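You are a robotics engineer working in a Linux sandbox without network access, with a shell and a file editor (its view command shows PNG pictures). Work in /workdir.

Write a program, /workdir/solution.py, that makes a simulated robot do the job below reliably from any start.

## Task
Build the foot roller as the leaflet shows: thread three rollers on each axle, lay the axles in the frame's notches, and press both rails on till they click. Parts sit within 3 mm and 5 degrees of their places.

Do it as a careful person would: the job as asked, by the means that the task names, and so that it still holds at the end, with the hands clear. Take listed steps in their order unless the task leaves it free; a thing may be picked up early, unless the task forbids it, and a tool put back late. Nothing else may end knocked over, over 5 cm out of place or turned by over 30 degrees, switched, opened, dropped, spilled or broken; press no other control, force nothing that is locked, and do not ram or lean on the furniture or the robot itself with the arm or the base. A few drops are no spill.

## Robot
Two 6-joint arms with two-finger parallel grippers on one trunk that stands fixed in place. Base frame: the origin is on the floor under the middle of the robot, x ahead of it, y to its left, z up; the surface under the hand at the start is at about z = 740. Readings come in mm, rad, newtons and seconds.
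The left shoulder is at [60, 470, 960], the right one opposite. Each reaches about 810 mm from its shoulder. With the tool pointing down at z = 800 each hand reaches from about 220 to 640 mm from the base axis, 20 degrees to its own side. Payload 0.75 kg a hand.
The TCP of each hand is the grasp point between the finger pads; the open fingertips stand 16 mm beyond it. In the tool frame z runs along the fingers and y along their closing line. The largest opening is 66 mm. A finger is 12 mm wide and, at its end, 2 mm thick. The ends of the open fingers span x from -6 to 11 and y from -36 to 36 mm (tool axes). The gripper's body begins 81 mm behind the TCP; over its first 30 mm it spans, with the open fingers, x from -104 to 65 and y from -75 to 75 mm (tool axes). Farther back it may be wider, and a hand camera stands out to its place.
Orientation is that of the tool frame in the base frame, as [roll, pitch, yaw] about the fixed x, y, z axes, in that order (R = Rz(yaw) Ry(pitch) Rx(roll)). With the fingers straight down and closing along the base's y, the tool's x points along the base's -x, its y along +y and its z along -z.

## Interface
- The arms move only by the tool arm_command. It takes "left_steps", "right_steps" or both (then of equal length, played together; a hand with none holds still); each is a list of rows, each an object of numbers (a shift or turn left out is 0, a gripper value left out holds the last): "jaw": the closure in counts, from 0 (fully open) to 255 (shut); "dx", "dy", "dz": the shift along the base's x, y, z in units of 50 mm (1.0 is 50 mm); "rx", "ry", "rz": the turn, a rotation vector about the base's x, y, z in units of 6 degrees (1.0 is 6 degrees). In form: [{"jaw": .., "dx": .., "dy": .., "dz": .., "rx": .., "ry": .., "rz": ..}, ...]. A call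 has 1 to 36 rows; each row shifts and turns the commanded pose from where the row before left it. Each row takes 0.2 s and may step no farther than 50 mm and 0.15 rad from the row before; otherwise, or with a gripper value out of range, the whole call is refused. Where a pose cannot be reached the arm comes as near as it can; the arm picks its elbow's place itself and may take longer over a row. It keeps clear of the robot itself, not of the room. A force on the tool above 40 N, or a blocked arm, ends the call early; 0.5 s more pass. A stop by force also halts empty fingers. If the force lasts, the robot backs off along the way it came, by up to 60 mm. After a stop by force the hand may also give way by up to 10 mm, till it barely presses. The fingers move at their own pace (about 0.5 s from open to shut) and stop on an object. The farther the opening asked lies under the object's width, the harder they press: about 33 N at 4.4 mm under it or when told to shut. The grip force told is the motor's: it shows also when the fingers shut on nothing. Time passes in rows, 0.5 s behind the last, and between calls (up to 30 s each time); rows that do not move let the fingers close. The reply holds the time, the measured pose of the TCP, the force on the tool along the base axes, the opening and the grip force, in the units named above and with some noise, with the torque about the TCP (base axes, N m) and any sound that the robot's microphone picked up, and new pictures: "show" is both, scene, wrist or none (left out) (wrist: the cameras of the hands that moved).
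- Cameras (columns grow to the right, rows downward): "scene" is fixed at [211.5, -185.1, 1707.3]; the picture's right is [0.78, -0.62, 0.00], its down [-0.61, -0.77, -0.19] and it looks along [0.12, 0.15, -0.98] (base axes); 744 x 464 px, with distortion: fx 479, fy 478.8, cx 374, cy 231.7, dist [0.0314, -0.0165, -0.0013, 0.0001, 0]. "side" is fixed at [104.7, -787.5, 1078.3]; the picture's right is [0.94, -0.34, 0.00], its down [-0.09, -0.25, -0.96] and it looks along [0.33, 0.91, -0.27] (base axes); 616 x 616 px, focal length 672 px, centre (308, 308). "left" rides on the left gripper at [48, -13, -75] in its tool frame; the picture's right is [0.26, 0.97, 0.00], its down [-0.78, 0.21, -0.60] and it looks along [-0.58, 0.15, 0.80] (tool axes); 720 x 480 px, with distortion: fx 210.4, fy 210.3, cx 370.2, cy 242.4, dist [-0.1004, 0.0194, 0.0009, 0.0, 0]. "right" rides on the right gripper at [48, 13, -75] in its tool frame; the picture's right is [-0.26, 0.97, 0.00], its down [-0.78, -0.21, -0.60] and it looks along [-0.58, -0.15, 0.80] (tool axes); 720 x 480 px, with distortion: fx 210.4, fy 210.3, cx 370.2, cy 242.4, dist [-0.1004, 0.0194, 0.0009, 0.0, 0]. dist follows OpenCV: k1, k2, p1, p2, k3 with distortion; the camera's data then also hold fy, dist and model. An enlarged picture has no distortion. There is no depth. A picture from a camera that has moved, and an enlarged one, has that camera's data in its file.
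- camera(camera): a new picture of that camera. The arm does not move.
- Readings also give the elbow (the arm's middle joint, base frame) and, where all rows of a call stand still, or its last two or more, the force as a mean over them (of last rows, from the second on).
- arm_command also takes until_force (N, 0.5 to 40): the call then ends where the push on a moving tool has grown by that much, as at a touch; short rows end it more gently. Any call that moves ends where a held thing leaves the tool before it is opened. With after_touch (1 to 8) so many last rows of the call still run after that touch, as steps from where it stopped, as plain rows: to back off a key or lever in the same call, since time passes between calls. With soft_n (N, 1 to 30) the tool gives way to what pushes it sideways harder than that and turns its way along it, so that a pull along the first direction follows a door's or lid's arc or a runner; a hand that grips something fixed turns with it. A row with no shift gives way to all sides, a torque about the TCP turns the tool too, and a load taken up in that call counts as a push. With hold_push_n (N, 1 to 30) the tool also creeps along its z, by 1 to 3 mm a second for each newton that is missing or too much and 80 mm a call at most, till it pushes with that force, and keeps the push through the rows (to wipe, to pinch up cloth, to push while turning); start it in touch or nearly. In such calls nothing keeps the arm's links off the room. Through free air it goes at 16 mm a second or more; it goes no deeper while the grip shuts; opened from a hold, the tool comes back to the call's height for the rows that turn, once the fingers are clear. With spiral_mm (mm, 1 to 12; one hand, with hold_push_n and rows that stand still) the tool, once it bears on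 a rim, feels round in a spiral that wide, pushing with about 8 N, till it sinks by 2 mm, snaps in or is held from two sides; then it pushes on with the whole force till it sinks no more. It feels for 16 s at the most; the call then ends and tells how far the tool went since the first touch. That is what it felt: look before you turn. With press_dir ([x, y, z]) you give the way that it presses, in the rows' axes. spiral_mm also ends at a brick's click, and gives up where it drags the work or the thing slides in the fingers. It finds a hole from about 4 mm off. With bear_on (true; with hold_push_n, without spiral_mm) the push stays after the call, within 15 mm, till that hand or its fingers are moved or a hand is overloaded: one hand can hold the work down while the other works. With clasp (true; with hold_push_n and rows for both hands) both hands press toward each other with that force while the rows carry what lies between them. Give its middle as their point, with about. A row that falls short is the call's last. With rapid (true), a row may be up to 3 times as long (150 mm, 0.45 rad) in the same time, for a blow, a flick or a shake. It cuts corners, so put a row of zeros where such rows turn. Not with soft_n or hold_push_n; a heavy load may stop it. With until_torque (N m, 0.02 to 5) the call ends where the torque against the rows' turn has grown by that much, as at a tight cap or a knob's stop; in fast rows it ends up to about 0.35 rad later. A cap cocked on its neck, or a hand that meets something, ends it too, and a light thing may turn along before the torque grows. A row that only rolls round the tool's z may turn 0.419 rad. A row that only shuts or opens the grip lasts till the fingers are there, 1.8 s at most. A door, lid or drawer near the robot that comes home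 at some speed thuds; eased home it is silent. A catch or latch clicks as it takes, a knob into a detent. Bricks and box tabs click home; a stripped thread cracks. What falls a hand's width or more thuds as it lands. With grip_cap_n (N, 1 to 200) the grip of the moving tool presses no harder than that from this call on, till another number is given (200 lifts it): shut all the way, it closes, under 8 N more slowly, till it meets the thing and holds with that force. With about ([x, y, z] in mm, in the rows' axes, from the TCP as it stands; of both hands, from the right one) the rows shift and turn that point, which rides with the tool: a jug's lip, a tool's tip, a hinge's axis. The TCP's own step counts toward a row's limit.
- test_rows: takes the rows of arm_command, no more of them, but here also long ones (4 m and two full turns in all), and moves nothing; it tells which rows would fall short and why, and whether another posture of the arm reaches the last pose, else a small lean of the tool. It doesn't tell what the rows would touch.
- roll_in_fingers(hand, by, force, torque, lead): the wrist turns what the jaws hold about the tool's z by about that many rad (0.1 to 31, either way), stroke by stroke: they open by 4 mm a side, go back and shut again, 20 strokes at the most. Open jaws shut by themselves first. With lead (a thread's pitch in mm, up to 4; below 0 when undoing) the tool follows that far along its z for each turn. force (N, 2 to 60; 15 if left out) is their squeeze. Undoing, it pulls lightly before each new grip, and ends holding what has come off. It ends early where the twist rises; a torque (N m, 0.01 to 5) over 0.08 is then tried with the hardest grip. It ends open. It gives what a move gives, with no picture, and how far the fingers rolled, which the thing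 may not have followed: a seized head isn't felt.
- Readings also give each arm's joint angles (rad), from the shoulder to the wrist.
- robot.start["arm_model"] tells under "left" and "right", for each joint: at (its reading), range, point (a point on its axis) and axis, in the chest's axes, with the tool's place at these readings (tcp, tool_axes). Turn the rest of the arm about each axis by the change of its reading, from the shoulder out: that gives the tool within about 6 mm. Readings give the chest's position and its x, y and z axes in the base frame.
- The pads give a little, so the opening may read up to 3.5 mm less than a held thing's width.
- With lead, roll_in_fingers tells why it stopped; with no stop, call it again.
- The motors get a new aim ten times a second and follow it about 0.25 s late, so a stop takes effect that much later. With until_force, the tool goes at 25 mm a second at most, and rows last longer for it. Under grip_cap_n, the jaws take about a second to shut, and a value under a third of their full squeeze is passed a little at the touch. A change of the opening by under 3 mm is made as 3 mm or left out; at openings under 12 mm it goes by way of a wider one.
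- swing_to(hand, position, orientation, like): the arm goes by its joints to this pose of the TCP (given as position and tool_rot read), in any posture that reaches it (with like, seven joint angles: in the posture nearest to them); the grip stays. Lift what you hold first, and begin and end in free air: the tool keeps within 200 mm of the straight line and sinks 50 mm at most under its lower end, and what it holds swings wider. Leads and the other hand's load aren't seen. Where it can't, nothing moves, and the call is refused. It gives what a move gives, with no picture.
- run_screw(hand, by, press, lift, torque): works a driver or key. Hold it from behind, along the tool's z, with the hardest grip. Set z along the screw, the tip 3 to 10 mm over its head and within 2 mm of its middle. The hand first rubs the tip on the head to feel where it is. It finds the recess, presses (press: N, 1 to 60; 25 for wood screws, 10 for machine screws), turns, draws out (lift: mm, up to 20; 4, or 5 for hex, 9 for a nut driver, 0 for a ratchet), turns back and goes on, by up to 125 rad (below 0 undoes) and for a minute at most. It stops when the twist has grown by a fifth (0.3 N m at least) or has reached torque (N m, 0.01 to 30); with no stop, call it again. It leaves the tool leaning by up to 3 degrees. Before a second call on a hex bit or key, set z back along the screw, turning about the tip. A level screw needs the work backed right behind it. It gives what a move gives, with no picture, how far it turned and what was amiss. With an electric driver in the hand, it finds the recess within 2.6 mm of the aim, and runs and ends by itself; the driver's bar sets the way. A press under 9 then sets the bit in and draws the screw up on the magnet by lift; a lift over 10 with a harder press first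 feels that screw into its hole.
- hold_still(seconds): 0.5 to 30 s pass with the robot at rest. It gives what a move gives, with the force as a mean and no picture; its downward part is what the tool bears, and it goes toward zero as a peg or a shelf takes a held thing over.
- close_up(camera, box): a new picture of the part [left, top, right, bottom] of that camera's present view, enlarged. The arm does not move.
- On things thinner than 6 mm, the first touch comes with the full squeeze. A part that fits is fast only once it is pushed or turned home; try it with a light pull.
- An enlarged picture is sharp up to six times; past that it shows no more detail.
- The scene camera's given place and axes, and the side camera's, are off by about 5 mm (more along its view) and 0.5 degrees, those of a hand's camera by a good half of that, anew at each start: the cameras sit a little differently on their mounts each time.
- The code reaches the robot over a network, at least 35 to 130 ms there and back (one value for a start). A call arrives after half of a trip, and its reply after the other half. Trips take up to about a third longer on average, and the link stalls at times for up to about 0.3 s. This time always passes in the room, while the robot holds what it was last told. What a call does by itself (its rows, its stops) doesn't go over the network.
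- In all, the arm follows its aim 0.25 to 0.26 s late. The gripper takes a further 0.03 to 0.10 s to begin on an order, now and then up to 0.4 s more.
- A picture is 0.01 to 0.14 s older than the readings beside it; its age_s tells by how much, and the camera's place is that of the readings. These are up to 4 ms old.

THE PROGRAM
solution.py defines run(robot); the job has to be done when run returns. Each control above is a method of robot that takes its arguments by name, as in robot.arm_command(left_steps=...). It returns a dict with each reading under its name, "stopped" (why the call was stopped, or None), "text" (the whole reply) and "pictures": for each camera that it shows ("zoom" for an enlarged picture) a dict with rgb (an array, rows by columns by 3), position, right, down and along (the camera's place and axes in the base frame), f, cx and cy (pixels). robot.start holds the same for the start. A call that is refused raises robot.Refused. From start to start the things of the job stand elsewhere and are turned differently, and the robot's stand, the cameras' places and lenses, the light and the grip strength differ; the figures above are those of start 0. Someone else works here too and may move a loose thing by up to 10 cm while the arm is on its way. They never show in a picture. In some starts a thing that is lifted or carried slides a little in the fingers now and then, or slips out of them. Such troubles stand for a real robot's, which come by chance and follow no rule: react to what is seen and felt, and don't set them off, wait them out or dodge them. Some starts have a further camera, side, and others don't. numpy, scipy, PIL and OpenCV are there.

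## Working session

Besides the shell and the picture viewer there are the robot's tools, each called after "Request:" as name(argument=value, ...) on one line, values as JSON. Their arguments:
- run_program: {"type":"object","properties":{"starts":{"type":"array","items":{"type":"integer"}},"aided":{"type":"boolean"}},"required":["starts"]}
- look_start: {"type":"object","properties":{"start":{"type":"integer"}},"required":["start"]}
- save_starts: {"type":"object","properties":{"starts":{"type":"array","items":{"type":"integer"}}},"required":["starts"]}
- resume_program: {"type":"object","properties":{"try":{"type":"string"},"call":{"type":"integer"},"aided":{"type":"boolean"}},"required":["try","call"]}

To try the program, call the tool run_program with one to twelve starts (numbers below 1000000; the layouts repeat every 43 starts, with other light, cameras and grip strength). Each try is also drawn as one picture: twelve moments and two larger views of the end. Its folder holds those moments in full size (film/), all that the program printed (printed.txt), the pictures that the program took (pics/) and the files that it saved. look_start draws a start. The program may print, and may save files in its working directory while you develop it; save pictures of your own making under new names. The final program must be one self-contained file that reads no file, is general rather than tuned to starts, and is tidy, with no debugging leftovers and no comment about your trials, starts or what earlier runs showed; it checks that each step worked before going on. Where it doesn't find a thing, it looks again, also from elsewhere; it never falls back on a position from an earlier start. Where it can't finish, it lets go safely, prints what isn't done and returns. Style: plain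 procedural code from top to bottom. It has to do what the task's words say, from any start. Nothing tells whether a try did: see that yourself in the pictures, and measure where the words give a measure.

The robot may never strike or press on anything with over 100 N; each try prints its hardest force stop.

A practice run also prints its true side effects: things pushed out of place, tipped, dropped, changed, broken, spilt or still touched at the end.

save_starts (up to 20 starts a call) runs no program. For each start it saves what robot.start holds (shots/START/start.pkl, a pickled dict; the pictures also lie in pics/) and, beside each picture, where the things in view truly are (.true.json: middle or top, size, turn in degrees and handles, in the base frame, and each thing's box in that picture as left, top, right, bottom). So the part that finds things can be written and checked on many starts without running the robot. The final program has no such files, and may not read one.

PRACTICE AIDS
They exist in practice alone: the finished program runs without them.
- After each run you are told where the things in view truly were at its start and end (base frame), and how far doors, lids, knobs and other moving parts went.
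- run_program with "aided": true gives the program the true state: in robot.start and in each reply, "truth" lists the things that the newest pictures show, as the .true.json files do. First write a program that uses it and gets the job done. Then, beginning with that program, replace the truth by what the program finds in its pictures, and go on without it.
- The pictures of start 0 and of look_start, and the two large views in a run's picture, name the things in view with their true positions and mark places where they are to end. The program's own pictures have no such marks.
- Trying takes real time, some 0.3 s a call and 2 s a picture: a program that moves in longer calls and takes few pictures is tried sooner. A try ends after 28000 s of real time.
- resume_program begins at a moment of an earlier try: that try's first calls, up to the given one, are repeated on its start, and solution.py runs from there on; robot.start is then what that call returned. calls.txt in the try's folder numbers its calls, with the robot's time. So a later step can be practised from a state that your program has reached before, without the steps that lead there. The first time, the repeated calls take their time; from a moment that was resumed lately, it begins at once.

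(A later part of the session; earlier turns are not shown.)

```bash
cd /workdir && cat src/b_arm.py src/c_see.py
```

```text
# ---------------------------------------------------------------- arm model

JOINTS = [0, 1, 3, 4, 5, 6]
TOOL = ry(-90) @ DOWN
ARM_ERRORS = np.r_[0.02, 0.02, 0.02, 0.05, 0.05, 0.05, 0.004, 0.008, 0.02, 0.02, 4, 4, 4]


def read_arm_model(start, hand):
    model = start['arm_model'][hand]
    points = np.array(model['point'])[JOINTS]
    upper = points[2] - points[1]
    return dict(shoulder=points[1] + start['chest position'], sense=np.sign(model['axis'][0][2]),
                upper=np.linalg.norm(upper), fore=np.linalg.norm(points[4] - points[2]),
                wrist=np.linalg.norm(model['tcp'] - points[4]), limits=np.array(model['range'])[JOINTS],
                crank=np.arctan2(np.hypot(*upper[:2]), upper[2]) - model['at'][1])


def linkage(hand, q):
    """The tool's pose and the joints' axes and places, for an arm without errors."""
    s, elbow = hand['sense'], hand['upper'] * np.array([np.sin(hand['crank']), 0, np.cos(hand['crank'])])
    links = ((hand['shoulder'], (0, 0, s), 0), ((0, 0, 0), (0, 1, 0), 0), (elbow, (0, 1, 0), -90),
             ((0, 0, 0), (s, 0, 0), 0), ((hand['fore'], 0, 0), (0, 1, 0), 0), ((0, 0, 0), (s, 0, 0), 0))
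    T, axes, places = np.eye(4), [], []
    for (shift, axis, zero), angle in zip(links, np.degrees(q)):
        T = T @ pose(shift, np.multiply(axis, angle + zero))
        axes.append(T[:3, :3] @ axis)
        places.append(T[:3, 3])
    return T @ pose((hand['wrist'], 0, 0)) @ TOOL, np.array(axes), np.array(places)


def inverse_linkage(hand, T):
    """Joint angles for a tool pose, elbow up and wrist bent down; out of reach, the elbow is straight."""
    a, b, s = hand['upper'], hand['fore'], hand['sense']
    x, y, z = T[:3, 3] - hand['wrist'] * T[:3, 2] - hand['shoulder']
    swing, span = np.arctan2(y, x), np.clip(np.linalg.norm((x, y, z)), 50, a + b - 1e-6)
    upper = np.arctan2(np.hypot(x, y), z) - np.arccos((a * a + span * span - b * b) / (2 * a * span))
    fore = upper + np.arccos((span * span - a * a - b * b) / (2 * a * b))
    M = (rz(np.degrees(swing)) @ ry(np.degrees(fore) - 90))[:3, :3].T @ T[:3, :3] @ TOOL[:3, :3].T
    return np.array([s * swing, upper - hand['crank'], fore - upper + hand['crank'], s * np.arctan2(M[1, 0], -M[2, 0]),
                     np.arccos(np.clip(M[0, 0], -1, 1)), s * np.arctan2(M[0, 1], M[0, 2])])


def weight_torques(hand, q):
    """What gravity puts on each joint (N m), from rough link masses."""
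    T, axes, places = linkage(hand, q)
    masses = ((0.8, (places[1] + places[2]) / 2, 2), (1.0, (places[2] + places[4]) / 2, 3),
              (0.9, 0.55 * places[4] + 0.45 * T[:3, 3], 6), (hand['load'], T[:3, 3], 6))
    torques = np.zeros(6)
    for mass, centre, joints in masses:
        lever = centre - places
        torques[:joints] += 0.0098 * mass * (lever[:, 0] * axes[:, 1] - lever[:, 1] * axes[:, 0])[:joints]
    return torques


def joint_errors(hand, q):
    """How far the true joint angles lie from the read ones: a zero error each, and flex under the weight."""
    errors = W['x'][hand['errors']]
    return errors[:6] + np.r_[0, errors[6:10], 0] * weight_torques(hand, q)


def joints_for(hand, T):
    """The joint readings at which the tool truly has this pose."""
    drift = W['x'][hand['at']]
    q = inverse_linkage(hand, pose(-W['x'][hand['errors']][10:]) @ T @ inv(pose(drift[:3], drift[3:])))
    return q - joint_errors(hand, q - W['x'][hand['errors']][:6])


# ---------------------------------------------------------------- the filter

def add_unknowns(spread):
    n = len(W['x'])
    W['x'] = np.pad(W['x'], (0, len(spread)))
    W['P'] = np.pad(W['P'], (0, len(spread)))
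    W['P'][n:, n:] = np.diag(np.square(spread))
    return slice(n, n + len(spread))


def add_body(name, shape, T, spread, on=None, **more):
    """A body has a pose T on another body or in the room, and six unknowns that correct it."""
    body = dict(name=name, shape=shape, T=T, on=on, at=add_unknowns(spread), **more)
    W['bodies'].append(body)
    return body


def put(body, T, spread, on=None):
    """Forgets what was known of a body's pose and sets it anew."""
    at = body['at']
    body.update(T=T, on=on)
    W['x'][at] = 0
    W['P'][at, :] = W['P'][:, at] = 0
    W['P'][at, at] = np.diag(np.square(spread))


def loosen(body, spread):
    W['P'][body['at'], body['at']] += np.diag(np.square(spread))


def place(body):
    """A body's estimated pose in the room."""
    error = W['x'][body['at']]
    T = body['T'] @ pose(error[:3], error[3:])
    return T if body['on'] is None else place(body['on']) @ T


def between(a, b):
    """The pose of b in the axes of a."""
    return inv(place(a)) @ place(b)


def sensitivity(body):
    """How the unknowns move a body: its shift at the room's origin, and its turn in rad."""
    S = np.zeros((6, len(W['x']))) if body['on'] is None else sensitivity(body['on'])
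    T = place(body)
    spin = np.radians(T[:3, :3])
    S[:, body['at']] = np.block([[T[:3, :3], np.cross(T[:3, 3], spin.T).T], [np.zeros((3, 3)), spin]])
    if 'errors' in body:
        joints = np.vstack([np.cross(body['places'], body['axes']).T, body['axes'].T])
        S[:, body['errors']] = np.hstack([joints, (joints * weight_torques(body, body['q']))[:, 1:5], np.eye(6)[:, :3]])
    return S


def set_arms():
    """Poses the arms and fingers by their last readings and the errors known so far."""
    for hand in W['hands']:
        shift = W['x'][hand['errors']][10:]
        T, hand['axes'], places = linkage(hand, hand['q'] + joint_errors(hand, hand['q']))
        hand['T'], hand['places'] = pose(shift) @ T, places + shift
        for side, finger in zip(BOTH, hand['fingers']):
            finger['T'] = pose((0, side * hand['gap'] / 2, 0))


def camera_pose(picture):
    T = np.eye(4)
    u, _, v = np.linalg.svd(np.transpose([picture['right'], picture['down'], picture['along']]))
    T[:3, :3], T[:3, 3] = u @ v, picture['position']
    return T


def read_pose(reply, name):
    roll, pitch, yaw = np.degrees(reply[name + '_tool_rot'])
    return pose(reply[name + '_position']) @ rz(yaw) @ ry(pitch) @ rx(roll)


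def read_joints(reply, hand):
    """The tool's pose is read more finely than the joints, so their angles are reckoned back from it."""
    coarse = np.array(reply[hand['name'] + '_joint angles'])[JOINTS]
    fine = inverse_linkage(hand, read_pose(reply, hand['name']))
    return fine if np.abs(fine - coarse).max() < 0.03 else coarse


DRIFT = np.array([0.7, 0.7, 0.7, 0.15, 0.15, 0.15])


def set_up(robot):
    start = robot.start
    W.clear()
    W.update(robot=robot, x=np.zeros(0), P=np.zeros((0, 0)), bodies=[], hands=[])
    for name in HANDS:
        hand = add_body(name, PALM, np.eye(4), DRIFT, load=0.0, held=None, watching=False,
                        gap=start[name + '_finger_gap'], errors=add_unknowns(ARM_ERRORS), **read_arm_model(start, name))
        hand['q'] = read_joints(start, hand)
        start_afresh(hand)
        picture = start['pictures'][name]
        hand['camera'] = add_body(name, [], inv(read_pose(start, name)) @ camera_pose(picture),
                                  (3, 3, 3, 0.3, 0.3, 0.3), hand, lens=picture)
        hand['fingers'] = [add_body('finger', FINGERS[side], np.eye(4), (0.1, 0.2, 0.1, 0.1, 0.1, 0.1), hand)
                           for side in BOTH]
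        W['hands'].append(hand)
    picture = start['pictures']['scene']
    W['scene'] = add_body('scene', [], camera_pose(picture), (5, 5, 10, 0.5, 0.5, 0.5), lens=picture)
    set_arms()


# ---------------------------------------------------------------- fitting outlines to pictures

def project(picture, points):
    """Pixels of points given in the camera's axes."""
    depth = np.maximum(points[..., 2], 1e-3)
    x, y = points[..., 0] / depth, points[..., 1] / depth
    if picture.get('dist') is not None:
        k1, k2, p1, p2, k3 = picture['dist']
        r = x * x + y * y
        s = 1 + k1 * r + k2 * r ** 2 + k3 * r ** 3
        x, y = x * s + 2 * p1 * x * y + p2 * (r + 2 * x * x), y * s + p1 * (r + 2 * y * y) + 2 * p2 * x * y
    return np.stack([x * picture['f'] + picture['cx'], y * picture.get('fy', picture['f']) + picture['cy']], -1) - 0.5


def in_picture(picture, points):
    pixels, size = project(picture, points), np.array(picture['rgb'].shape[1::-1])
    return ((points[..., 2] > 10) & (np.hypot(points[..., 0], points[..., 1]) < 2.2 * points[..., 2])
            & (pixels > 4).all(-1) & (pixels < size - 5).all(-1))


def arm_links(hand):
    """Boxes round the upper arm and the forearm."""
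    ends = hand['places'][[1, 2, 4]]
    return [solid([end + 42 * np.array(corner) for end in ends[i:i + 2] for corner in itertools.product(BOTH, repeat=3)],
                  'unknown') for i in (0, 1)]


def scenery(camera):
    """Everything that can stand in a camera's view, as (pose, shape)."""
    own = camera['on']
    return ([(place(body), body['shape']) for body in W['bodies'] if body is not own and not body.get('lost')]
            + [(np.eye(4), arm_links(hand)) for hand in W['hands'] if hand is not own])


def first_hits(eye, points, shapes):
    """For the ray to each point: at what part of the way it first meets a body, and that body's kind."""
    rays = points - eye
    units = rays / np.linalg.norm(rays, axis=1)[:, None]
    nearest, kinds = np.full(len(points), np.inf), np.zeros(len(points), int)
    for T, shape in shapes:
        origin, local = T[:3, :3].T @ (eye - T[:3, 3]), units @ T[:3, :3]
        for part in shape:
            middle = part['middle'] - origin
            i = np.nonzero(middle @ middle - (local @ middle) ** 2 < part['radius'] ** 2)[0]
            if len(i):
                slope = rays[i] @ T[:3, :3] @ part['planes'][:, :3].T
                t = -(part['planes'] @ np.r_[origin, 1]) / np.where(np.abs(slope) < 1e-9, 1e-9, slope)
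                enter, leave = np.where(slope < 0, t, 0).max(1), np.where(slope >= 0, t, np.inf).min(1)
                hit = (enter < leave) & (enter < nearest[i])
                nearest[i[hit]], kinds[i[hit]] = enter[hit], part['kind']
    return nearest, kinds


def silhouette(part, eye, spacing):
    """Points round a convex part as seen from the eye, spacing rad apart, with their outward normals."""
    facing = part['faces'] @ np.r_[eye, 1] > 0
    a, b = part['ends'][facing[:, 0] != facing[:, 1]].transpose(1, 0, 2)
    normals = np.cross(a - eye, b - eye)
    areas = np.linalg.norm(normals, axis=1)
    normals *= (np.sign(normals @ (eye - part['middle'])) / (areas + 1e-9))[:, None]
    marks = np.r_[0, np.cumsum(np.arctan2(areas, ((a - eye) * (b - eye)).sum(1)))]
    stops = np.arange(spacing / 2, marks[-1], spacing)
    i = np.searchsorted(marks, stops) - 1
    return a[i] + (b[i] - a[i]) * ((stops - marks[i]) / np.diff(marks)[i])[:, None], normals[i]


def outlines(picture, camera, bodies):
    """The visible outline points of the bodies: pixel, normal, expected colour step and how the unknowns move it."""
    C = place(camera)
    eye, to_camera, found = C[:3, 3], inv(C), []
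    for number, body in enumerate(bodies):
        T = place(body)
        for part in body['shape']:
            if part['kind'] != UNKNOWN:
                points, normals = silhouette(part, apply(inv(T), eye), 6 / picture['f'])
                labels = np.tile([number, part['kind'], part['rough']], (len(points), 1))
                found.append(np.hstack([apply(T, points), normals @ T[:3, :3].T, labels]))
    found = np.vstack(found)
    found = found[in_picture(picture, apply(to_camera, found[:, :3]))]
    points, normals, kind = found[:, :3], found[:, 3:6], found[:, 7].astype(int)
    distance = np.linalg.norm(points - eye, axis=1)
    aside = normals * (2.5 * distance / picture['f'])[:, None]
    hits, kinds = first_hits(eye, np.vstack([points - 0.2 * aside, points + aside]), scenery(camera))
    (inner, outer), (own, behind) = np.split(hits, 2), np.split(kinds, 2)
    shown = (inner > 1 - 6 / distance) & (outer > 1 - 3 / distance) & (own == kind) & (behind != kind) & (behind != UNKNOWN)
    points, normals, owner = points[shown], normals[shown], found[shown, 6].astype(int)
    local = apply(to_camera, points)
    pixels = project(picture, local)
    slopes = np.stack([100 * (project(picture, local + 0.01 * to_camera[:3, k]) - pixels) for k in range(3)], -1)
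    across = np.einsum('nij,nj->ni', slopes, np.cross(normals, points - eye))[:, ::-1] * (1, -1)
    across *= np.sign(np.einsum('ni,nij,nj->n', across, slopes, normals))[:, None] / np.linalg.norm(across, axis=1)[:, None]
    pull = np.einsum('ni,nij->nj', across, slopes)
    moves = np.array([sensitivity(body) for body in bodies]) - sensitivity(camera)
    return dict(owner=owner, pixels=pixels, across=across, step=(TINTS[kind] - TINTS[behind])[shown],
                jacobian=np.einsum('ni,nij->nj', np.hstack([pull, np.cross(points, pull)]), moves[owner]),
                blur=np.hypot(0.7, found[shown, 8] * np.linalg.norm(pull, axis=1)))


def edges_across(picture, outline, reach):
    """Along each outline point's normal: where colour steps of the expected kind lie, and how clear they are."""
    if 'features' not in picture:
        picture['features'] = cv2.GaussianBlur(features(picture['rgb']), (0, 0), 0.7)
    across, step = outline['across'], outline['step']
    offsets = np.arange(-reach - 3, reach + 4)
    grid = (outline['pixels'][:, None, None] + offsets[:, None, None] * across[:, None, None]
            + np.array([-2, 0, 2])[:, None] * (across[:, ::-1] * (1, -1))[:, None, None])
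    grid = grid.astype(np.float32).reshape(len(across), -1, 2)
    line = cv2.remap(picture['features'], grid[..., 0], grid[..., 1], cv2.INTER_LINEAR, borderMode=cv2.BORDER_REPLICATE)
    line = line.reshape(len(across), len(offsets), 3, 3).mean(2)
    change = (line[:, :-4] + line[:, 1:-3] - line[:, 3:-1] - line[:, 4:]) / 2
    size = np.linalg.norm(step, axis=1)[:, None]
    along = (change * step[:, None]).sum(2) / size
    likeness = np.clip((along / (np.linalg.norm(change, axis=2) + 1e-6) - 0.5) / 0.35, 0, 1)
    strength = np.minimum(along / size * likeness / 0.6, 1)[:, 1:-1]
    before, here, after = along[:, :-2], along[:, 1:-1], along[:, 2:]
    exact = offsets[3:-3] + np.clip(0.5 * (before - after) / np.minimum(before - 2 * here + after, -1e-6), -0.5, 0.5)
    bias = 0.3 * np.tanh(step[:, 2:] / 0.1)
    return exact - bias, np.where((here > before) & (here >= after) & (strength > 0.3), strength, 0)


def fit(picture, camera, bodies, start=None):
    """Draws the outlines onto the edges, from far to near. Changes W['x']; returns the new covariance
    and, for each body, how many of its outline points show and how many of them lie on an edge."""
    prior, root = W['x'].copy(), np.linalg.cholesky(W['P'])
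    z = np.zeros(len(prior)) if start is None else start.copy()
    for wide, narrow in ((1, 0.4), (0.4, 0.12), (0.12, 0.02), (0.02, 0)):
        W['x'] = prior + root @ z
        set_arms()
        outline = outlines(picture, camera, bodies)
        if len(outline['owner']) < 5:
            W['x'] = prior
            set_arms()
            return W['P'], np.zeros(len(bodies)), np.zeros(len(bodies))
        J = outline['jacobian'] @ root
        doubt = np.minimum(np.linalg.norm(J, axis=1), 25)
        offsets, clear = edges_across(picture, outline, int(3 * np.hypot(outline['blur'], wide * doubt).max()) + 1)
        step = np.zeros(len(z))
        for share in np.linspace(wide, narrow, 8):
            width = np.hypot(outline['blur'], share * doubt)
            miss = offsets - (J @ step)[:, None]
            odds = clear * np.exp(-0.5 * (miss / width[:, None]) ** 2)
            weight = 1 / (odds.sum(1) + 0.15) / (6 * width ** 2)
            normal = (J.T * weight * odds.sum(1)) @ J + np.eye(len(z))
            step += np.linalg.solve(normal, J.T @ (weight * (odds * miss).sum(1)) - z - step)
        z += step
    W['x'] = prior + root @ z
    set_arms()
    matched = (clear * np.exp(-0.5 * (miss / (1.5 * width[:, None])) ** 2)).max(1) > 0.3
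    W['last'] = (outline, matched, offsets[np.arange(len(miss)), odds.argmax(1)] - J @ step, z)  # DEV
    return (root @ np.linalg.solve(normal, root.T), np.bincount(outline['owner'], minlength=len(bodies)),
            np.bincount(outline['owner'], matched, len(bodies)))
```

```bash
cd /workdir && cat src/d_move.py src/e_look.py src/f_plan.py
```

```text
# ---------------------------------------------------------------- moving

FRICTION = np.array([2.2, 6.5, 3, 2, 3, 2]) * 1e-3
FRICTION_BY_LOAD = 1e-3
SAG = np.array([0, 3, 3, 10, 10, 0]) * 1e-3
RUN_UP = np.array([3, 8, 10, 8, 8, 6]) * 1e-3


def take_readings(reply):
    for hand in W['hands']:
        q = read_joints(reply, hand)
        change = np.abs(q - hand['q']).max()
        keep = np.exp(-change / 0.5) * (0.9 if change > 0.001 else 1)
        at = hand['at']
        W['x'][at] *= keep
        W['P'][at, :] *= keep
        W['P'][:, at] *= keep
        loosen(hand, DRIFT * np.sqrt(1 - keep ** 2))
        hand.update(q=q, gap=reply[hand['name'] + '_finger_gap'], force=np.array(reply[hand['name'] + '_ft_force']))
    set_arms()
    dev_held(reply)  # DEV
    return reply


def bearing(hand, point):
    return np.degrees(np.arctan2(*(point - hand['shoulder'])[1::-1]))


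def attitude(hand, T):
    """A tool pose as its place, then its turn about the vertical, its sideways lean and its forward lean."""
    M = (T @ DOWN)[:3, :3]
    turn, lean, pitch = np.degrees([np.arctan2(-M[0, 1], M[1, 1]), np.arcsin(M[2, 1]), np.arctan2(-M[2, 0], M[2, 2])])
    ahead = bearing(hand, T[:3, 3] - hand['wrist'] * T[:3, 2])
    return np.r_[T[:3, 3], ahead + wrapped(turn - ahead), lean, pitch]


def tool_pose(a):
    return pose(a[:3]) @ rz(a[3]) @ rx(a[4]) @ ry(a[5]) @ DOWN


def jaw_count(gap):
    return int(np.clip(round((66.1 - gap) * 255 / 66.1), 0, 255))


def give(hand, q, way):
    """How far the joints rest from their command after moving that way: by friction, and sagging under the weight."""
    torques = weight_torques(hand, q)
    return way * (FRICTION + FRICTION_BY_LOAD * np.abs(torques)) - SAG * torques


def drive(hand, path, still=1, gap=None, **options):
    """Leads the joints through these readings, making up for their give, and learns from where they come to rest."""
    rows, before, way, T = [], hand['rest'], hand['way'], hand['aim']
    for q in path:
        moving = np.abs(q - before) > 0.0006
        way, before = np.where(moving, np.sign(q - before), way), np.where(moving, q, before)
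        ahead = linkage(hand, before + hand['lead'] + give(hand, q, way))[0]
        step = np.r_[(ahead - T)[:3, 3] / 50, twist(ahead @ inv(T))[3:] / 6]
        parts = int(max(np.linalg.norm(step[:3]), np.linalg.norm(step[3:]) / 1.4)) + 1
        rows += [dict(zip(('dx', 'dy', 'dz', 'rx', 'ry', 'rz'), (step / parts).tolist()))] * parts
        T = ahead
    rows += [{}] * still
    if gap is not None:
        rows[0] = dict(rows[0], jaw=jaw_count(gap))
    dev_drive(hand, path, T, way, len(rows))  # DEV
    for first in range(0, len(rows), 36):
        reply = take_readings(W['robot'].arm_command(**{hand['name'] + '_steps': rows[first:first + 36]}, **options))
        if reply['stopped']:
            start_afresh(hand)
            raise Trouble(reply['stopped'])
    hand.update(aim=T, way=way, rest=hand['q'], lead=hand['lead'] + DEV.get('gain', 1) * (before - hand['q']))
    dev_driven(hand)  # DEV
    return reply


def start_afresh(hand):
    """At the start and after a stop, the commanded pose is the measured one."""
    hand.update(aim=linkage(hand, hand['q'])[0], rest=hand['q'], way=np.zeros(6), lead=-give(hand, hand['q'], 0))


def move(hand, goal, speed=150, **options):
    """Takes the tool to a pose along a straight line, starting and ending gently."""
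    a, b = attitude(hand, place(hand)), attitude(hand, goal)
    length = max(np.linalg.norm((b - a)[:3]), 4 * np.linalg.norm((b - a)[3:]))
    count = int(length / (0.2 * speed) + np.sqrt(length) / 4) + 1
    shares = np.arange(1, count + 1) / count
    shares = 0.3 * shares + 0.35 * (1 - np.cos(np.pi * shares))
    drive(hand, [joints_for(hand, tool_pose(a + share * (b - a))) for share in shares], **options)
    if np.linalg.norm((place(hand) - goal)[:3, 3]) > 25:
        raise Trouble(f"the {hand['name']} hand did not get where it was sent")


def settle(hand, goal, within=0.8, onward=(0, 0, -1), tries=6):
    """Corrects the tool's pose. The joints take a short run at it, each from the side on which it will then go
    onward: so their friction holds them back alike every time."""
    q = joints_for(hand, goal)
    run_up = RUN_UP * np.sign(joints_for(hand, pose(onward) @ goal) - q)
    for _ in range(tries):
        error = twist(inv(place(hand)) @ goal)
        if np.linalg.norm(error[:3]) <= within and np.linalg.norm(error[3:]) <= 0.6 * within:
            break
        drive(hand, [q - share * run_up for share in (1, 1, 0.5, 0)])


# ---------------------------------------------------------------- looking

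def snap(camera, focus=None, radius=0):
    """A new picture, enlarged round a point of the room if one is given and in view."""
    name, lens = camera['name'], camera['lens']
    local = apply(inv(place(camera)), focus) if focus is not None else None
    if local is None or not in_picture(lens, local):
        return W['robot'].camera(camera=name)['pictures'][name]
    size = np.array(lens['rgb'].shape[1::-1])
    half = size * np.clip(radius * lens['f'] / np.linalg.norm(local) / size[1], 1 / 12, 0.45)
    centre = np.clip(project(lens, local), half, size - half)
    corners = np.r_[centre - half, centre + half].round().astype(int).tolist()
    return W['robot'].close_up(camera=name, box=corners)['pictures']['zoom']


def look(camera, focus=None, radius=0):
    """Updates the filter from a new picture. Bodies whose outline is not where it should be are left out
    of the update. Each body keeps a tally of its outline points that showed and that matched."""
    picture = snap(camera, focus, radius)
    bodies = [body for body in W['bodies'] if not body.get('lost') and any(part['kind'] != UNKNOWN for part in body['shape'])]
    prior = W['x'].copy()
    dev_before(picture, camera)  # DEV
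    covariance, shown, matched = fit(picture, camera, bodies)
    dev_after(picture, camera, bodies, shown, matched)  # DEV
    for body, tally in zip(bodies, np.c_[shown, matched]):
        body['tally'] = body.get('tally', 0) + tally
    amiss = (shown > 8) & (matched < 0.3 * shown)
    if amiss.any():
        W['x'] = prior
        covariance = fit(picture, camera, [body for body, wrong in zip(bodies, amiss) if not wrong])[0]
    W['P'] = (covariance + covariance.T) / 2
    dev_done(picture, camera)  # DEV


# ---------------------------------------------------------------- planning

def surface_points(shape, spacing=6):
    """Points along the edges of a shape."""
    return np.vstack([np.linspace(a, b, int(np.linalg.norm(b - a) / spacing) + 2) for part in shape for a, b in part['ends']])


PALM_POINTS = surface_points(PALM, 12)
FINGER_POINTS = {side: surface_points(FINGERS[side], 5) for side in BOTH}


def gripper_points(gap):
    return np.vstack([PALM_POINTS] + [FINGER_POINTS[side] + (0, side * gap / 2, 0) for side in BOTH])


OPEN_GRIPPER = gripper_points(56)[::3]
TRUNK = (180, 848)


def gripper_shapes(T, gap):
    return [(T, PALM)] + [(T @ pose((0, side * gap / 2, 0)), FINGERS[side]) for side in BOTH]


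def clearance(points, shapes, enough=10):
    """About how far the points keep from the shapes, up to enough."""
    least = enough
    for T, shape in shapes:
        local = apply(inv(T), points)
        for part in shape:
            near = local[np.linalg.norm(local - part['middle'], axis=1) < part['radius'] + enough]
            if len(near):
                least = min(least, (near @ part['planes'][:, :3].T + part['planes'][:, 3]).max(1).min())
    return least


def rides_on(body, other):
    return body is other or (body['on'] is not None and rides_on(body['on'], other))


def obstacles(*apart):
    """The things on the table, apart from some."""
    return [(place(body), body['shape']) for body in W['bodies']
            if not body.get('lost') and not any(rides_on(body, other) for other in (*apart, *W['hands']))]


def room_for(points, shapes):
    low = points[points[:, 2] < TABLE + 75]
    return min(points[:, 2].min() - TABLE, clearance(low, shapes))


def strain(hand, T):
    """How awkward a tool pose is for the arm; infinite beyond its reach or too near the robot's trunk."""
    q = joints_for(hand, T)
    spare = np.array([hand['limits'][1, 1] - 0.025 - q[1], q[2] - hand['crank'] - 0.18, hand['limits'][2, 1] - 0.3 - q[2],
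                      q[4] - 0.25, 2.0 - q[4], 2.8 - abs(q[5]), 2.0 - abs(q[3])])
    if spare.min() < 0 or T[0, 3] < 330 and (apply(linkage(hand, q)[0], OPEN_GRIPPER)[:, ::2] < TRUNK).all(1).any():
        return np.inf
    return (0.03 / (spare + 0.04)).sum() + 0.15 * abs(q[5]) + 4 * (1 + T[2, 2])


def level(T):
    """A round thing's pose with its roll about its own axis taken out."""
    return pose(T[:3, 3]) @ rz(heading(T)) @ ry(-np.degrees(np.arcsin(T[2, 0])))


def grips(offsets, depth, height=0.0, pitches=(0, 12, -12, 24, -24, 36, -36)):
    """Tool poses on a thing that lies along its x axis, the fingertips going depth past the given height.
    Offsets along the thing come with a cost each."""
    return [(cost, pose((offset, 0, height)) @ ry(pitch) @ rz(flip) @ DOWN @ pose((-4, 0, depth - 15.8)))
            for offset, cost in offsets for pitch in pitches for flip in (0, 180)]


def backed(T, distance):
    return T @ pose((0, 0, -distance))


def ways(holds, spots, gap, shapes, leans=(0,), onward=(0, 0, 0)):
    """The workable ways for either hand to hold a thing that is at one of the spots, cheapest first. A round thing
    may be held from the side, at one of the leans. The hand must also be able to go onward by the given shift."""
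    found, points = [], gripper_points(gap)
    for hand, (extra, grip), spot in itertools.product(W['hands'], holds, spots):
        options = []
        for lean in leans:
            T = spot @ rx(lean) @ grip
            cost = strain(hand, T)
            if cost < np.inf:
                cost += extra + 0.1 * strain(hand, raised(T, 55)) + 0.1 * strain(hand, pose(onward) @ T)
                room = room_for(apply(T, points), shapes)
                if cost < np.inf and room > 0.5:
                    options.append(dict(cost=cost + 2 / room, hand=hand, grip=grip, spot=spot @ rx(lean), gap=gap))
        found += cheapest(options)[:1]
    return cheapest(found)


def cheapest(options):
    return sorted(options, key=lambda option: option['cost'])


def meeting(takes, puts, width, leans):
    """The best way to pass a thing from the hand that takes it to the other one, which puts it down."""
    middle = sum(hand['shoulder'] for hand in W['hands']) / 2 * (1, 1, 0) + (0, 0, TABLE + 130)
    spots = [pose(middle + (ahead, side, 0)) @ rz(turn)
             for ahead, side in ((270, 0), (340, 0)) for turn in range(0, 360, 20)]
    given, taken = [np.array([[[way['cost'] + strain(way['hand'], T @ rx(sign * lean) @ way['grip']) for T in spots]
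                               for lean in leans] for way in options]) for options, sign in ((takes, 1), (puts, -1))]
    costs, best = given[:, None] + taken, dict(cost=np.inf)
    least = costs.min(3)
    for i, j, k in zip(*np.unravel_index(least.argsort(None), least.shape)):
        if least[i, j, k] + 0.5 >= best['cost']:
            break
        room = clearance(apply(rx(-leans[k]) @ puts[j]['grip'], gripper_points(width + 22)),
                         gripper_shapes(rx(leans[k]) @ takes[i]['grip'], width + 22), 30)
        if room > 10 and least[i, j, k] + 15 / room < best['cost']:
            T = spots[costs[i, j, k].argmin()]
            best = dict(cost=least[i, j, k] + 15 / room, take=takes[i], put=puts[j],
                        given=T @ rx(leans[k]), taken=T @ rx(-leans[k]))
    return best


def route(takes, puts, width, leans):
    """The cheapest way to bring a thing over: by one hand, or else from hand to hand."""
    routes = [dict(cost=take['cost'] + put['cost'], take=take, put=put) for take in takes for put in puts
              if take['hand'] is put['hand'] and np.allclose(take['grip'], put['grip'])]
    for giver in W['hands']:
        own = [way for way in takes if way['hand'] is giver][:24]
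        others = [way for way in puts if way['hand'] is not giver][:24]
        if own and others and all(known['cost'] > own[0]['cost'] + others[0]['cost'] + 6 for known in routes):
            passed = meeting(own, others, width, leans)
            routes.append(dict(passed, cost=passed['cost'] + 3))
    return cheapest(routes + [dict(cost=np.inf)])[0]
```

```bash
cd /workdir && cat src/g_act.py src/h_job.py
```

```text
# ---------------------------------------------------------------- basic actions

TRAVEL_HEIGHT = TABLE + 115


def other(hand):
    return W['hands'][hand is W['hands'][0]]


def set_gap(hand, gap):
    """Opens the fingers that wide, or shuts them for a gap of 0."""
    return take_readings(W['robot'].arm_command(**{hand['name'] + '_steps': [{'jaw': jaw_count(gap)}, {}]}))


def travel(hand, goal, speed=200, **options):
    """Goes to a pose above everything on the table, rising first if need be."""
    here = place(hand)
    height = TRAVEL_HEIGHT if np.linalg.norm((goal - here)[:2, 3]) > 30 else 0
    if here[2, 3] < height - 25:
        move(hand, raised(here, height - here[2, 3]), speed, still=0)
    if goal[2, 3] < height - 25:
        move(hand, raised(goal, height - goal[2, 3]), speed, still=0, **options)
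    move(hand, goal, speed, **options)


def park(hand):
    """Takes a hand out of the other's way and out of the scene camera's view."""
    rest = pose(hand['shoulder'] + (215, 60 * hand['sense'], -10)) @ DOWN
    hand['watching'] = False
    if np.linalg.norm((place(hand) - rest)[:3, 3]) > 30:
        travel(hand, rest)


def take_post(hand, T):
    """Brings the free hand's camera to where it sees a thing with this pose from the side."""
    busy, point, options = other(hand), T[:3, 3], []
    blockers = (gripper_shapes(place(busy), 60) + gripper_shapes(raised(place(busy), -55), 60)
                + [(np.eye(4), arm_links(busy))])
    for side, height, distance in itertools.product(range(-75, 76, 25), (22, 32, 45), (220, 290, 370, 460)):
        sight = rz(bearing(hand, point) + side) @ ry(height)
        post = pose(point) @ sight @ pose((-distance, 0, 0)) @ ry(20) @ TOOL @ pose(-hand['camera']['T'][:3, 3])
        cost = strain(hand, post) + distance / 200 + height / 40 + 3 * (sight[:3, 0] @ T[:3, 0]) ** 2
        options.append(dict(cost=cost, post=post))
    for option in cheapest(options):
        points = apply(option['post'], gripper_points(66))
        if option['cost'] < np.inf and points[:, 2].min() > TABLE + 75 and clearance(points, blockers, 50) >= 50:
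            log('  post', attitude(hand, option['post']), '%.1f' % option['cost'])  # DEV
            travel(hand, option['post'], gap=66)
            hand['watching'] = True
            return


def in_hand(hand, T):
    """The tool pose that gives the held thing this pose."""
    return T @ inv(between(hand, hand['held']))


def look_at_held(hand, slide=2):
    """Finds the held thing anew, as it may have slid between the pads."""
    thing = hand['held']
    loosen(thing, (slide, 0, slide, 0, slide, 0))
    if other(hand)['watching']:
        look(other(hand)['camera'], place(thing)[:3, 3], 90)
    look(hand['camera'])
    look(W['scene'], place(thing)[:3, 3], 130)


def grasp(hand, thing, goal, grip):
    """Goes in from a little way back, looking on the way, and shuts the fingers. goal() gives the tool's pose."""
    look(hand['camera'])
    move(hand, backed(goal(), 24), 100)
    settle(hand, backed(goal(), 24), 1.5)
    look(hand['camera'])
    move(hand, goal(), 60)
    settle(hand, goal(), 1.0)
    miss = (inv(place(hand) @ inv(grip)) @ place(thing))[:3, 3]
    set_gap(hand, 0)
    log('  grasp', hand['name'], thing['name'], 'miss', miss, 'gap', hand['gap'])  # DEV
    if abs(hand['gap'] + 1.2 - thing['width']) > 3.5:
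        raise Trouble(f"the {thing['name']} did not come between the fingers")
    put(thing, inv(grip) @ pose(miss * (1, 0, 1)), (1.5, 0.4, 1.5, 0.05, 1.5, 0.7), hand)
    hand.update(held=thing, load=thing['load'])


def let_go(hand, gap, distance=50):
    """Opens the fingers and draws the hand back."""
    set_gap(hand, gap)
    hand.update(held=None, load=0.0)
    move(hand, backed(place(hand), distance), 100)


def pick(thing, way):
    hand, grip = way['hand'], way['grip']
    side = inv(level(place(thing))) @ way['spot']
    park(other(hand))
    travel(hand, backed(way['spot'] @ grip, 60), gap=way['gap'])
    loosen(thing, (1, 0.3, 0.1, 0, 0, 0.3))
    grasp(hand, thing, lambda: level(place(thing)) @ side @ grip, grip)
    move(hand, raised(place(hand), 55), 80)


def hand_over(thing, plan):
    """Passes the held thing on in the air. Its poses for the two hands differ only by a roll."""
    giver, taker, grip = plan['take']['hand'], plan['put']['hand'], plan['put']['grip']
    roll, gap = inv(plan['given']) @ plan['taken'], thing['width'] + 22
    travel(giver, in_hand(giver, plan['given']), 120)
    look_at_held(giver)
    settle(giver, in_hand(giver, plan['given']), 3)
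    dev_truth(thing)  # DEV
    travel(taker, backed(place(thing) @ roll @ grip, 140), gap=gap)
    move(taker, backed(place(thing) @ roll @ grip, 70))
    loosen(thing, (1, 0, 1, 0, 1, 0))
    grasp(taker, thing, lambda: place(thing) @ roll @ grip, grip)
    let_go(giver, gap, 70)
    look(giver['camera'])
    dev_truth(thing)  # DEV
    move(giver, backed(place(giver), 60), still=0)
    park(giver)


def fetch(thing, plan):
    """Gets a thing into the hand that is to put it down."""
    if plan['cost'] == np.inf:
        raise Trouble(f"the {thing['name']} cannot be brought to its place")
    dev_plan(thing, plan)  # DEV
    pick(thing, plan['take'])
    if 'given' in plan:
        hand_over(thing, plan)
    return plan['put']['hand']


def lower(hand, goal, heights, watched=True):
    """Brings the held thing over goal(), its pose to be, and down by stages, looking and correcting at each."""
    travel(hand, in_hand(hand, raised(goal(), 55)), 150)
    if watched:
        take_post(other(hand), goal())
    look_at_held(hand)
    for height in heights:
        move(hand, in_hand(hand, raised(goal(), height)), 80)
        settle(hand, in_hand(hand, raised(goal(), height)), 1.5)
        look_at_held(hand, 0.7)
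        settle(hand, in_hand(hand, raised(goal(), height)), 0.8)
        log('  over', height, twist(inv(raised(goal(), height)) @ place(hand['held'])))  # DEV
        dev_truth(hand['held'])  # DEV


# ---------------------------------------------------------------- threading

OUTER_ROW, MIDDLE_ROW = ('ribbed', 'knobbly', 'ribbed'), ('knobbly', 'smooth', 'knobbly')
GROOVES, GROOVE_START, GROOVE_END = (-70, 0, 70), -120, 115
IN_GROOVE = (1.5, 0.2, 0.2, 0.01, 0.2, 0.2)
ON_AXLE = (1, 0.2, 0.2, 0.01, 0.2, 0.2)
FROM_SIDES = (25, -25, 38, -38, 50, -50)
FINGERTIP_PUSH = [(cost, ry(pitch) @ DOWN @ pose((2.9, 0, -9.8))) for pitch, cost in ((-20, 0), (-32, 0.3), (-10, 1), (0, 3))]


def in_groove(x, y):
    return place(W['rack']) @ pose((x, y, ROLLER_HEIGHT))


def along_rack(body):
    return between(W['rack'], body)[0, 3]


def rollers_in(y):
    """The loose rollers in a groove, from its closed end to its open one."""
    found = [roller for roller in W['rollers'] if roller['on'] is W['rack'] and abs(roller['T'][1, 3] - y) < 10]
    return sorted(found, key=along_rack, reverse=True)


def push_along(y, start, end, things):
    """Pushes along a groove with the shut fingertips; tells how far they got."""
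    onward = (in_groove(end, y) - in_groove(start, y))[:3, 3]
    options = ways(FINGERTIP_PUSH, [in_groove(start, y)], 0, obstacles(*things), onward=onward)
    if not options:
        raise Trouble('the groove is out of reach')
    hand, tip = options[0]['hand'], options[0]['grip']
    park(other(hand))
    travel(hand, raised(in_groove(start - 8, y) @ tip, 35), gap=0)
    look(hand['camera'])
    move(hand, in_groove(start - 8, y) @ tip, 60)
    settle(hand, in_groove(start - 8, y) @ tip, 1.2)
    for x in (end - 6, end - 2, end):
        move(hand, in_groove(x, y) @ tip, 50)
        log('  push', x, twist(inv(in_groove(x, y)) @ place(hand) @ inv(tip)))  # DEV
    reached = (inv(place(W['rack'])) @ place(hand) @ inv(tip))[0, 3]
    move(hand, in_groove(reached - 10, y) @ tip, 60, still=0)
    move(hand, raised(place(hand), 45), 100, gap=54)
    return hand, reached


def close_up_row(y, until):
    """Pushes the rollers of a groove together towards its closed end, till the nearest one's face is at until."""
    row = rollers_in(y)
    face = along_rack(row[-1]) - ROLLER_LENGTH / 2
    if face < until - 4:
        hand, face = push_along(y, face, until, row)
        for number, roller in enumerate(reversed(row)):
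            put(roller, pose((max(along_rack(roller), face + (number + 0.5) * ROLLER_LENGTH), y, ROLLER_HEIGHT)), IN_GROOVE, W['rack'])
        look(hand['camera'])
        dev_truth(*row)  # DEV


def kept(y, row):
    """Those rollers of a groove that make the far part of a row."""
    found = []
    for roller in rollers_in(y):
        if len(found) < len(row) and roller['name'] == row[len(found)]:
            found.append(roller)
    return found


def rows_to_build():
    """Which row is to be made in which groove, so that the fewest rollers have to be moved."""
    rows = [OUTER_ROW, OUTER_ROW, MIDDLE_ROW]
    for axle in W['axles']:
        if axle['row']:
            rows.remove(axle['row'])
    free = [y for y in GROOVES if not any(axle['on'] is W['rack'] and abs(axle['T'][1, 3] - y) < 10 for axle in W['axles'])]
    options = [dict(zip(grooves, rows)) for grooves in itertools.permutations(free, len(rows))]
    return max(options, key=lambda option: sum(len(kept(y, row)) for y, row in option.items()))


def move_roller(y, spares):
    """Puts one of the spare rollers into a groove, in front of those that are there."""
    if rollers_in(y):
        close_up_row(y, GROOVE_START + ROLLER_LENGTH + 9)
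    x = min([GROOVE_END - 30] + [along_rack(roller) - ROLLER_LENGTH - 7 for roller in rollers_in(y)])
    holds, plans = grips([(0, 0)], 8), []
    for roller in spares:
        shapes = obstacles(roller)
        takes = ways(holds, [level(place(roller))], 54, shapes)
        puts = ways(holds, [in_groove(x, y), in_groove(x, y) @ rz(180)], 54, shapes)
        plans.append(dict(route(takes, puts, ROLLER_WIDTH, FROM_SIDES), roller=roller))
    plan = cheapest(plans)[0]
    hand = fetch(plan['roller'], plan)
    side = inv(in_groove(x, y)) @ plan['put']['spot']
    lower(hand, lambda: in_groove(x, y) @ side, [12], watched=False)
    move(hand, in_hand(hand, raised(in_groove(x, y) @ side, 0.5)), 60)
    put(plan['roller'], pose((x, y, ROLLER_HEIGHT)), IN_GROOVE, W['rack'])
    let_go(hand, 54)
    look(hand['camera'])
    dev_truth(plan['roller'])  # DEV


def sort_rollers():
    """Lines the rollers up in the rack's grooves in the rows of the leaflet."""
    while True:
        rows = rows_to_build()
        staying = [roller for y, row in rows.items() for roller in kept(y, row)]
        short = [y for y, row in rows.items() if len(kept(y, row)) < len(row)]
        if not short:
            return rows
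        y = min(short, key=lambda y: len(rollers_in(y)))
        kind = rows[y][len(kept(y, rows[y]))]
        move_roller(y, [roller for roller in W['rollers'] if roller['name'] == kind and not any(roller is r for r in staying)
                        and (roller['on'] is None or roller['on'] is W['rack'])])


def thread(y):
    """Runs a bare axle through the row of rollers in a groove and pushes it on till both ends stand out alike."""
    row = rollers_in(y)
    face = GROOVE_END - len(row) * ROLLER_LENGTH
    close_up_row(y, face)
    start, plans = face - 88, []
    tails = [(-28, 0)]
    onward = (in_groove(105, y) - in_groove(0, y))[:3, 3]
    puts = ways(grips(tails, 7, pitches=(0, 12, -12, -24)), [in_groove(start, y)], 24, obstacles(*row), onward=onward)
    axle = min((axle for axle in W['axles'] if not axle['row']), key=lambda axle: np.linalg.norm(between(W['rack'], axle)[:3, 3]))
    lying = level(place(axle))
    takes = ways(grips([(20, 0), (0, 0)], 7) + grips(tails, 7, pitches=(0, 12, -12, -24)), [lying, lying @ rz(180)], 26, obstacles(axle), (0, 15, -15))
    hand = fetch(axle, route(takes, puts, axle['width'], FROM_SIDES))
    lower(hand, lambda: in_groove(start, y), [0])
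    end = face - 15 - inv(between(hand, axle))[0, 3]
    for x in np.linspace(start, end, 7)[1:]:
        move(hand, in_hand(hand, in_groove(x, y)), 50)
        log('  x %.0f' % x, twist(inv(in_groove(x, y)) @ place(axle)), hand['force'])  # DEV
    put(axle, pose((along_rack(axle), y, ROLLER_HEIGHT)), (3, 0.3, 0.3, 0.01, 0.2, 0.2), W['rack'])
    let_go(hand, 24)
    look(hand['camera'])
    dev_truth(axle, *row)  # DEV
    hand, tail = push_along(y, along_rack(axle) - 80, face - 11, row + [axle])
    put(axle, pose((tail + 80, y, ROLLER_HEIGHT)), IN_GROOVE, W['rack'])
    look(hand['camera'])
    dev_truth(axle, *row)  # DEV
    for roller in row:
        put(roller, pose((along_rack(roller) - along_rack(axle), 0, 0)), ON_AXLE, axle)
    axle.update(row=tuple(roller['name'] for roller in row), width=ROLLER_WIDTH, load=0.16)


# ---------------------------------------------------------------- laying the axles

NOTCH_PITCH, NOTCH_HEIGHT = 55, 39


def in_notch(x):
    return place(W['frame']) @ pose((x, 0, NOTCH_HEIGHT)) @ rz(90)


def lay(axle, x):
    """Carries an axle with its rollers to a pair of notches, holding it by a roller."""
    shapes = obstacles(axle)
    takes = ways(grips([(0, 0), (-ROLLER_LENGTH, 1), (ROLLER_LENGTH, 1)], 8), [level(place(axle))], 54, shapes)
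    puts = ways(grips([(0, 0)], 8), [in_notch(x), in_notch(x) @ rz(180)], 48, shapes, (0, 12, -12, 24, -24, 36, -36))
    plan = route(takes, puts, ROLLER_WIDTH, FROM_SIDES)
    side = inv(in_notch(x)) @ plan['put']['spot']
    hand = fetch(axle, plan)
    lower(hand, lambda: in_notch(x) @ side, [30, 13])
    dev_truth(*[r for r in W['rollers'] if r['on'] is axle], W['frame'])  # DEV
    move(hand, in_hand(hand, in_notch(x) @ side), 40)
    log('  down', twist(inv(in_notch(x) @ side) @ place(axle)))  # DEV
    dev_truth(axle)  # DEV
    put(axle, inv(place(W['frame'])) @ in_notch(x) @ side, (2, 1, 2, 0.01, 1.5, 0.5), W['frame'])
    let_go(hand, 48)
    loosen(W['frame'], (1, 1, 0, 0, 0, 0.5))
    look(hand['camera'])
    dev_truth(axle, *[r for r in W['rollers'] if r['on'] is axle], W['frame'])  # DEV


def lay_axles():
    rack = place(W['rack'])[:3, 3]
    hand = min(W['hands'], key=lambda hand: np.linalg.norm(hand['shoulder'] - rack))
    notches = sorted((-NOTCH_PITCH, NOTCH_PITCH), key=lambda x: -np.linalg.norm(in_notch(x)[:3, 3] - hand['shoulder']))
    for x, row in ((notches[0], OUTER_ROW), (0, MIDDLE_ROW), (notches[1], OUTER_ROW)):
        lay(next(axle for axle in W['axles'] if axle['row'] == row and axle['on'] is not W['frame']), x)


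# ---------------------------------------------------------------- fitting the rails

WALL_MIDDLE, WALL_HEIGHT, RAIL_HEIGHT = 79, 44, 14
RAIL_GRIPS = grips([(27.5, 0), (-27.5, 0), (85, 1.5), (-85, 1.5)], 8, RAIL_HEIGHT)


def on_wall(side):
    return place(W['frame']) @ pose((0, side * WALL_MIDDLE, WALL_HEIGHT))


def rail_plan(rail, side):
    shapes = obstacles(rail)
    takes = ways(RAIL_GRIPS, [place(rail)], 34, shapes)
    puts = ways(RAIL_GRIPS, [on_wall(side), on_wall(side) @ rz(180)], 25, shapes)
    return dict(route(takes, puts, rail['width'], (0,)), rail=rail, side=side)


def set_rail(plan):
    """Carries a rail to a wall of the frame and sets it on the wall's two pins."""
    rail, side = plan['rail'], plan['side']
    hand = fetch(rail, plan)
    turn = inv(on_wall(side)) @ plan['put']['spot']
    lower(hand, lambda: on_wall(side) @ turn, [24, 12])
    for height in (7, 4, 1):
        move(hand, in_hand(hand, raised(on_wall(side) @ turn, height)), 40)
        log('  down', height, twist(inv(on_wall(side) @ turn) @ place(rail)), hand['force'])  # DEV
    put(rail, between(W['frame'], rail), (1, 1, 3, 1, 1, 0.5), W['frame'])
    rail['side'] = side
    let_go(hand, 25)
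    loosen(W['frame'], (1, 1, 0, 0, 0, 0.5))
    look(other(hand)['camera'], place(rail)[:3, 3], 110)
    look(hand['camera'])
    dev_truth(rail, W['frame'])  # DEV


def press(rail, x):
    """Presses on the top of a rail with the shut fingertips."""
    spot = place(rail) @ pose((x, 0, RAIL_HEIGHT))
    tips = [(0, rz(turn) @ ry(pitch) @ DOWN @ pose((-4, 0, -15.8))) for turn in range(0, 360, 30) for pitch in (0, 12, -12, 24, -24, 36, -36)]
    way = ways(tips, [raised(spot, 4)], 0, obstacles(rail))[0]
    hand = way['hand']
    park(other(hand))
    travel(hand, raised(spot @ way['grip'], 25), gap=0)
    look(hand['camera'])
    move(hand, raised(place(rail) @ pose((x, 0, RAIL_HEIGHT)) @ way['grip'], 5), 60)
    settle(hand, raised(place(rail) @ pose((x, 0, RAIL_HEIGHT)) @ way['grip'], 5), 1.0)
    for force in (10, 20, 30):
        reply = take_readings(W['robot'].arm_command(**{hand['name'] + '_steps': [{}] * 12}, hold_push_n=force, press_dir=[0, 0, -1]))
        log('  press', x, force, reply['text'][:200], (inv(place(rail)) @ place(hand) @ inv(way['grip']))[:3, 3], hand['force'], [k for k in reply if 'left' not in k and 'right' not in k])  # DEV
        dev_truth(rail, W['frame'])  # DEV
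    hand.update(aim=hand['q'], slack=np.zeros(6))
    move(hand, raised(place(hand), 40), 80)
    dev_truth(rail, W['frame'])  # DEV


def fit_rails():
    for side in sorted(BOTH, key=lambda side: on_wall(side)[0, 3]):
        plan = cheapest([rail_plan(rail, side) for rail in W['rails'] if rail['on'] is None])[0]
        set_rail(plan)
        for x in (0, 70, -70):
            press(plan['rail'], x)
```

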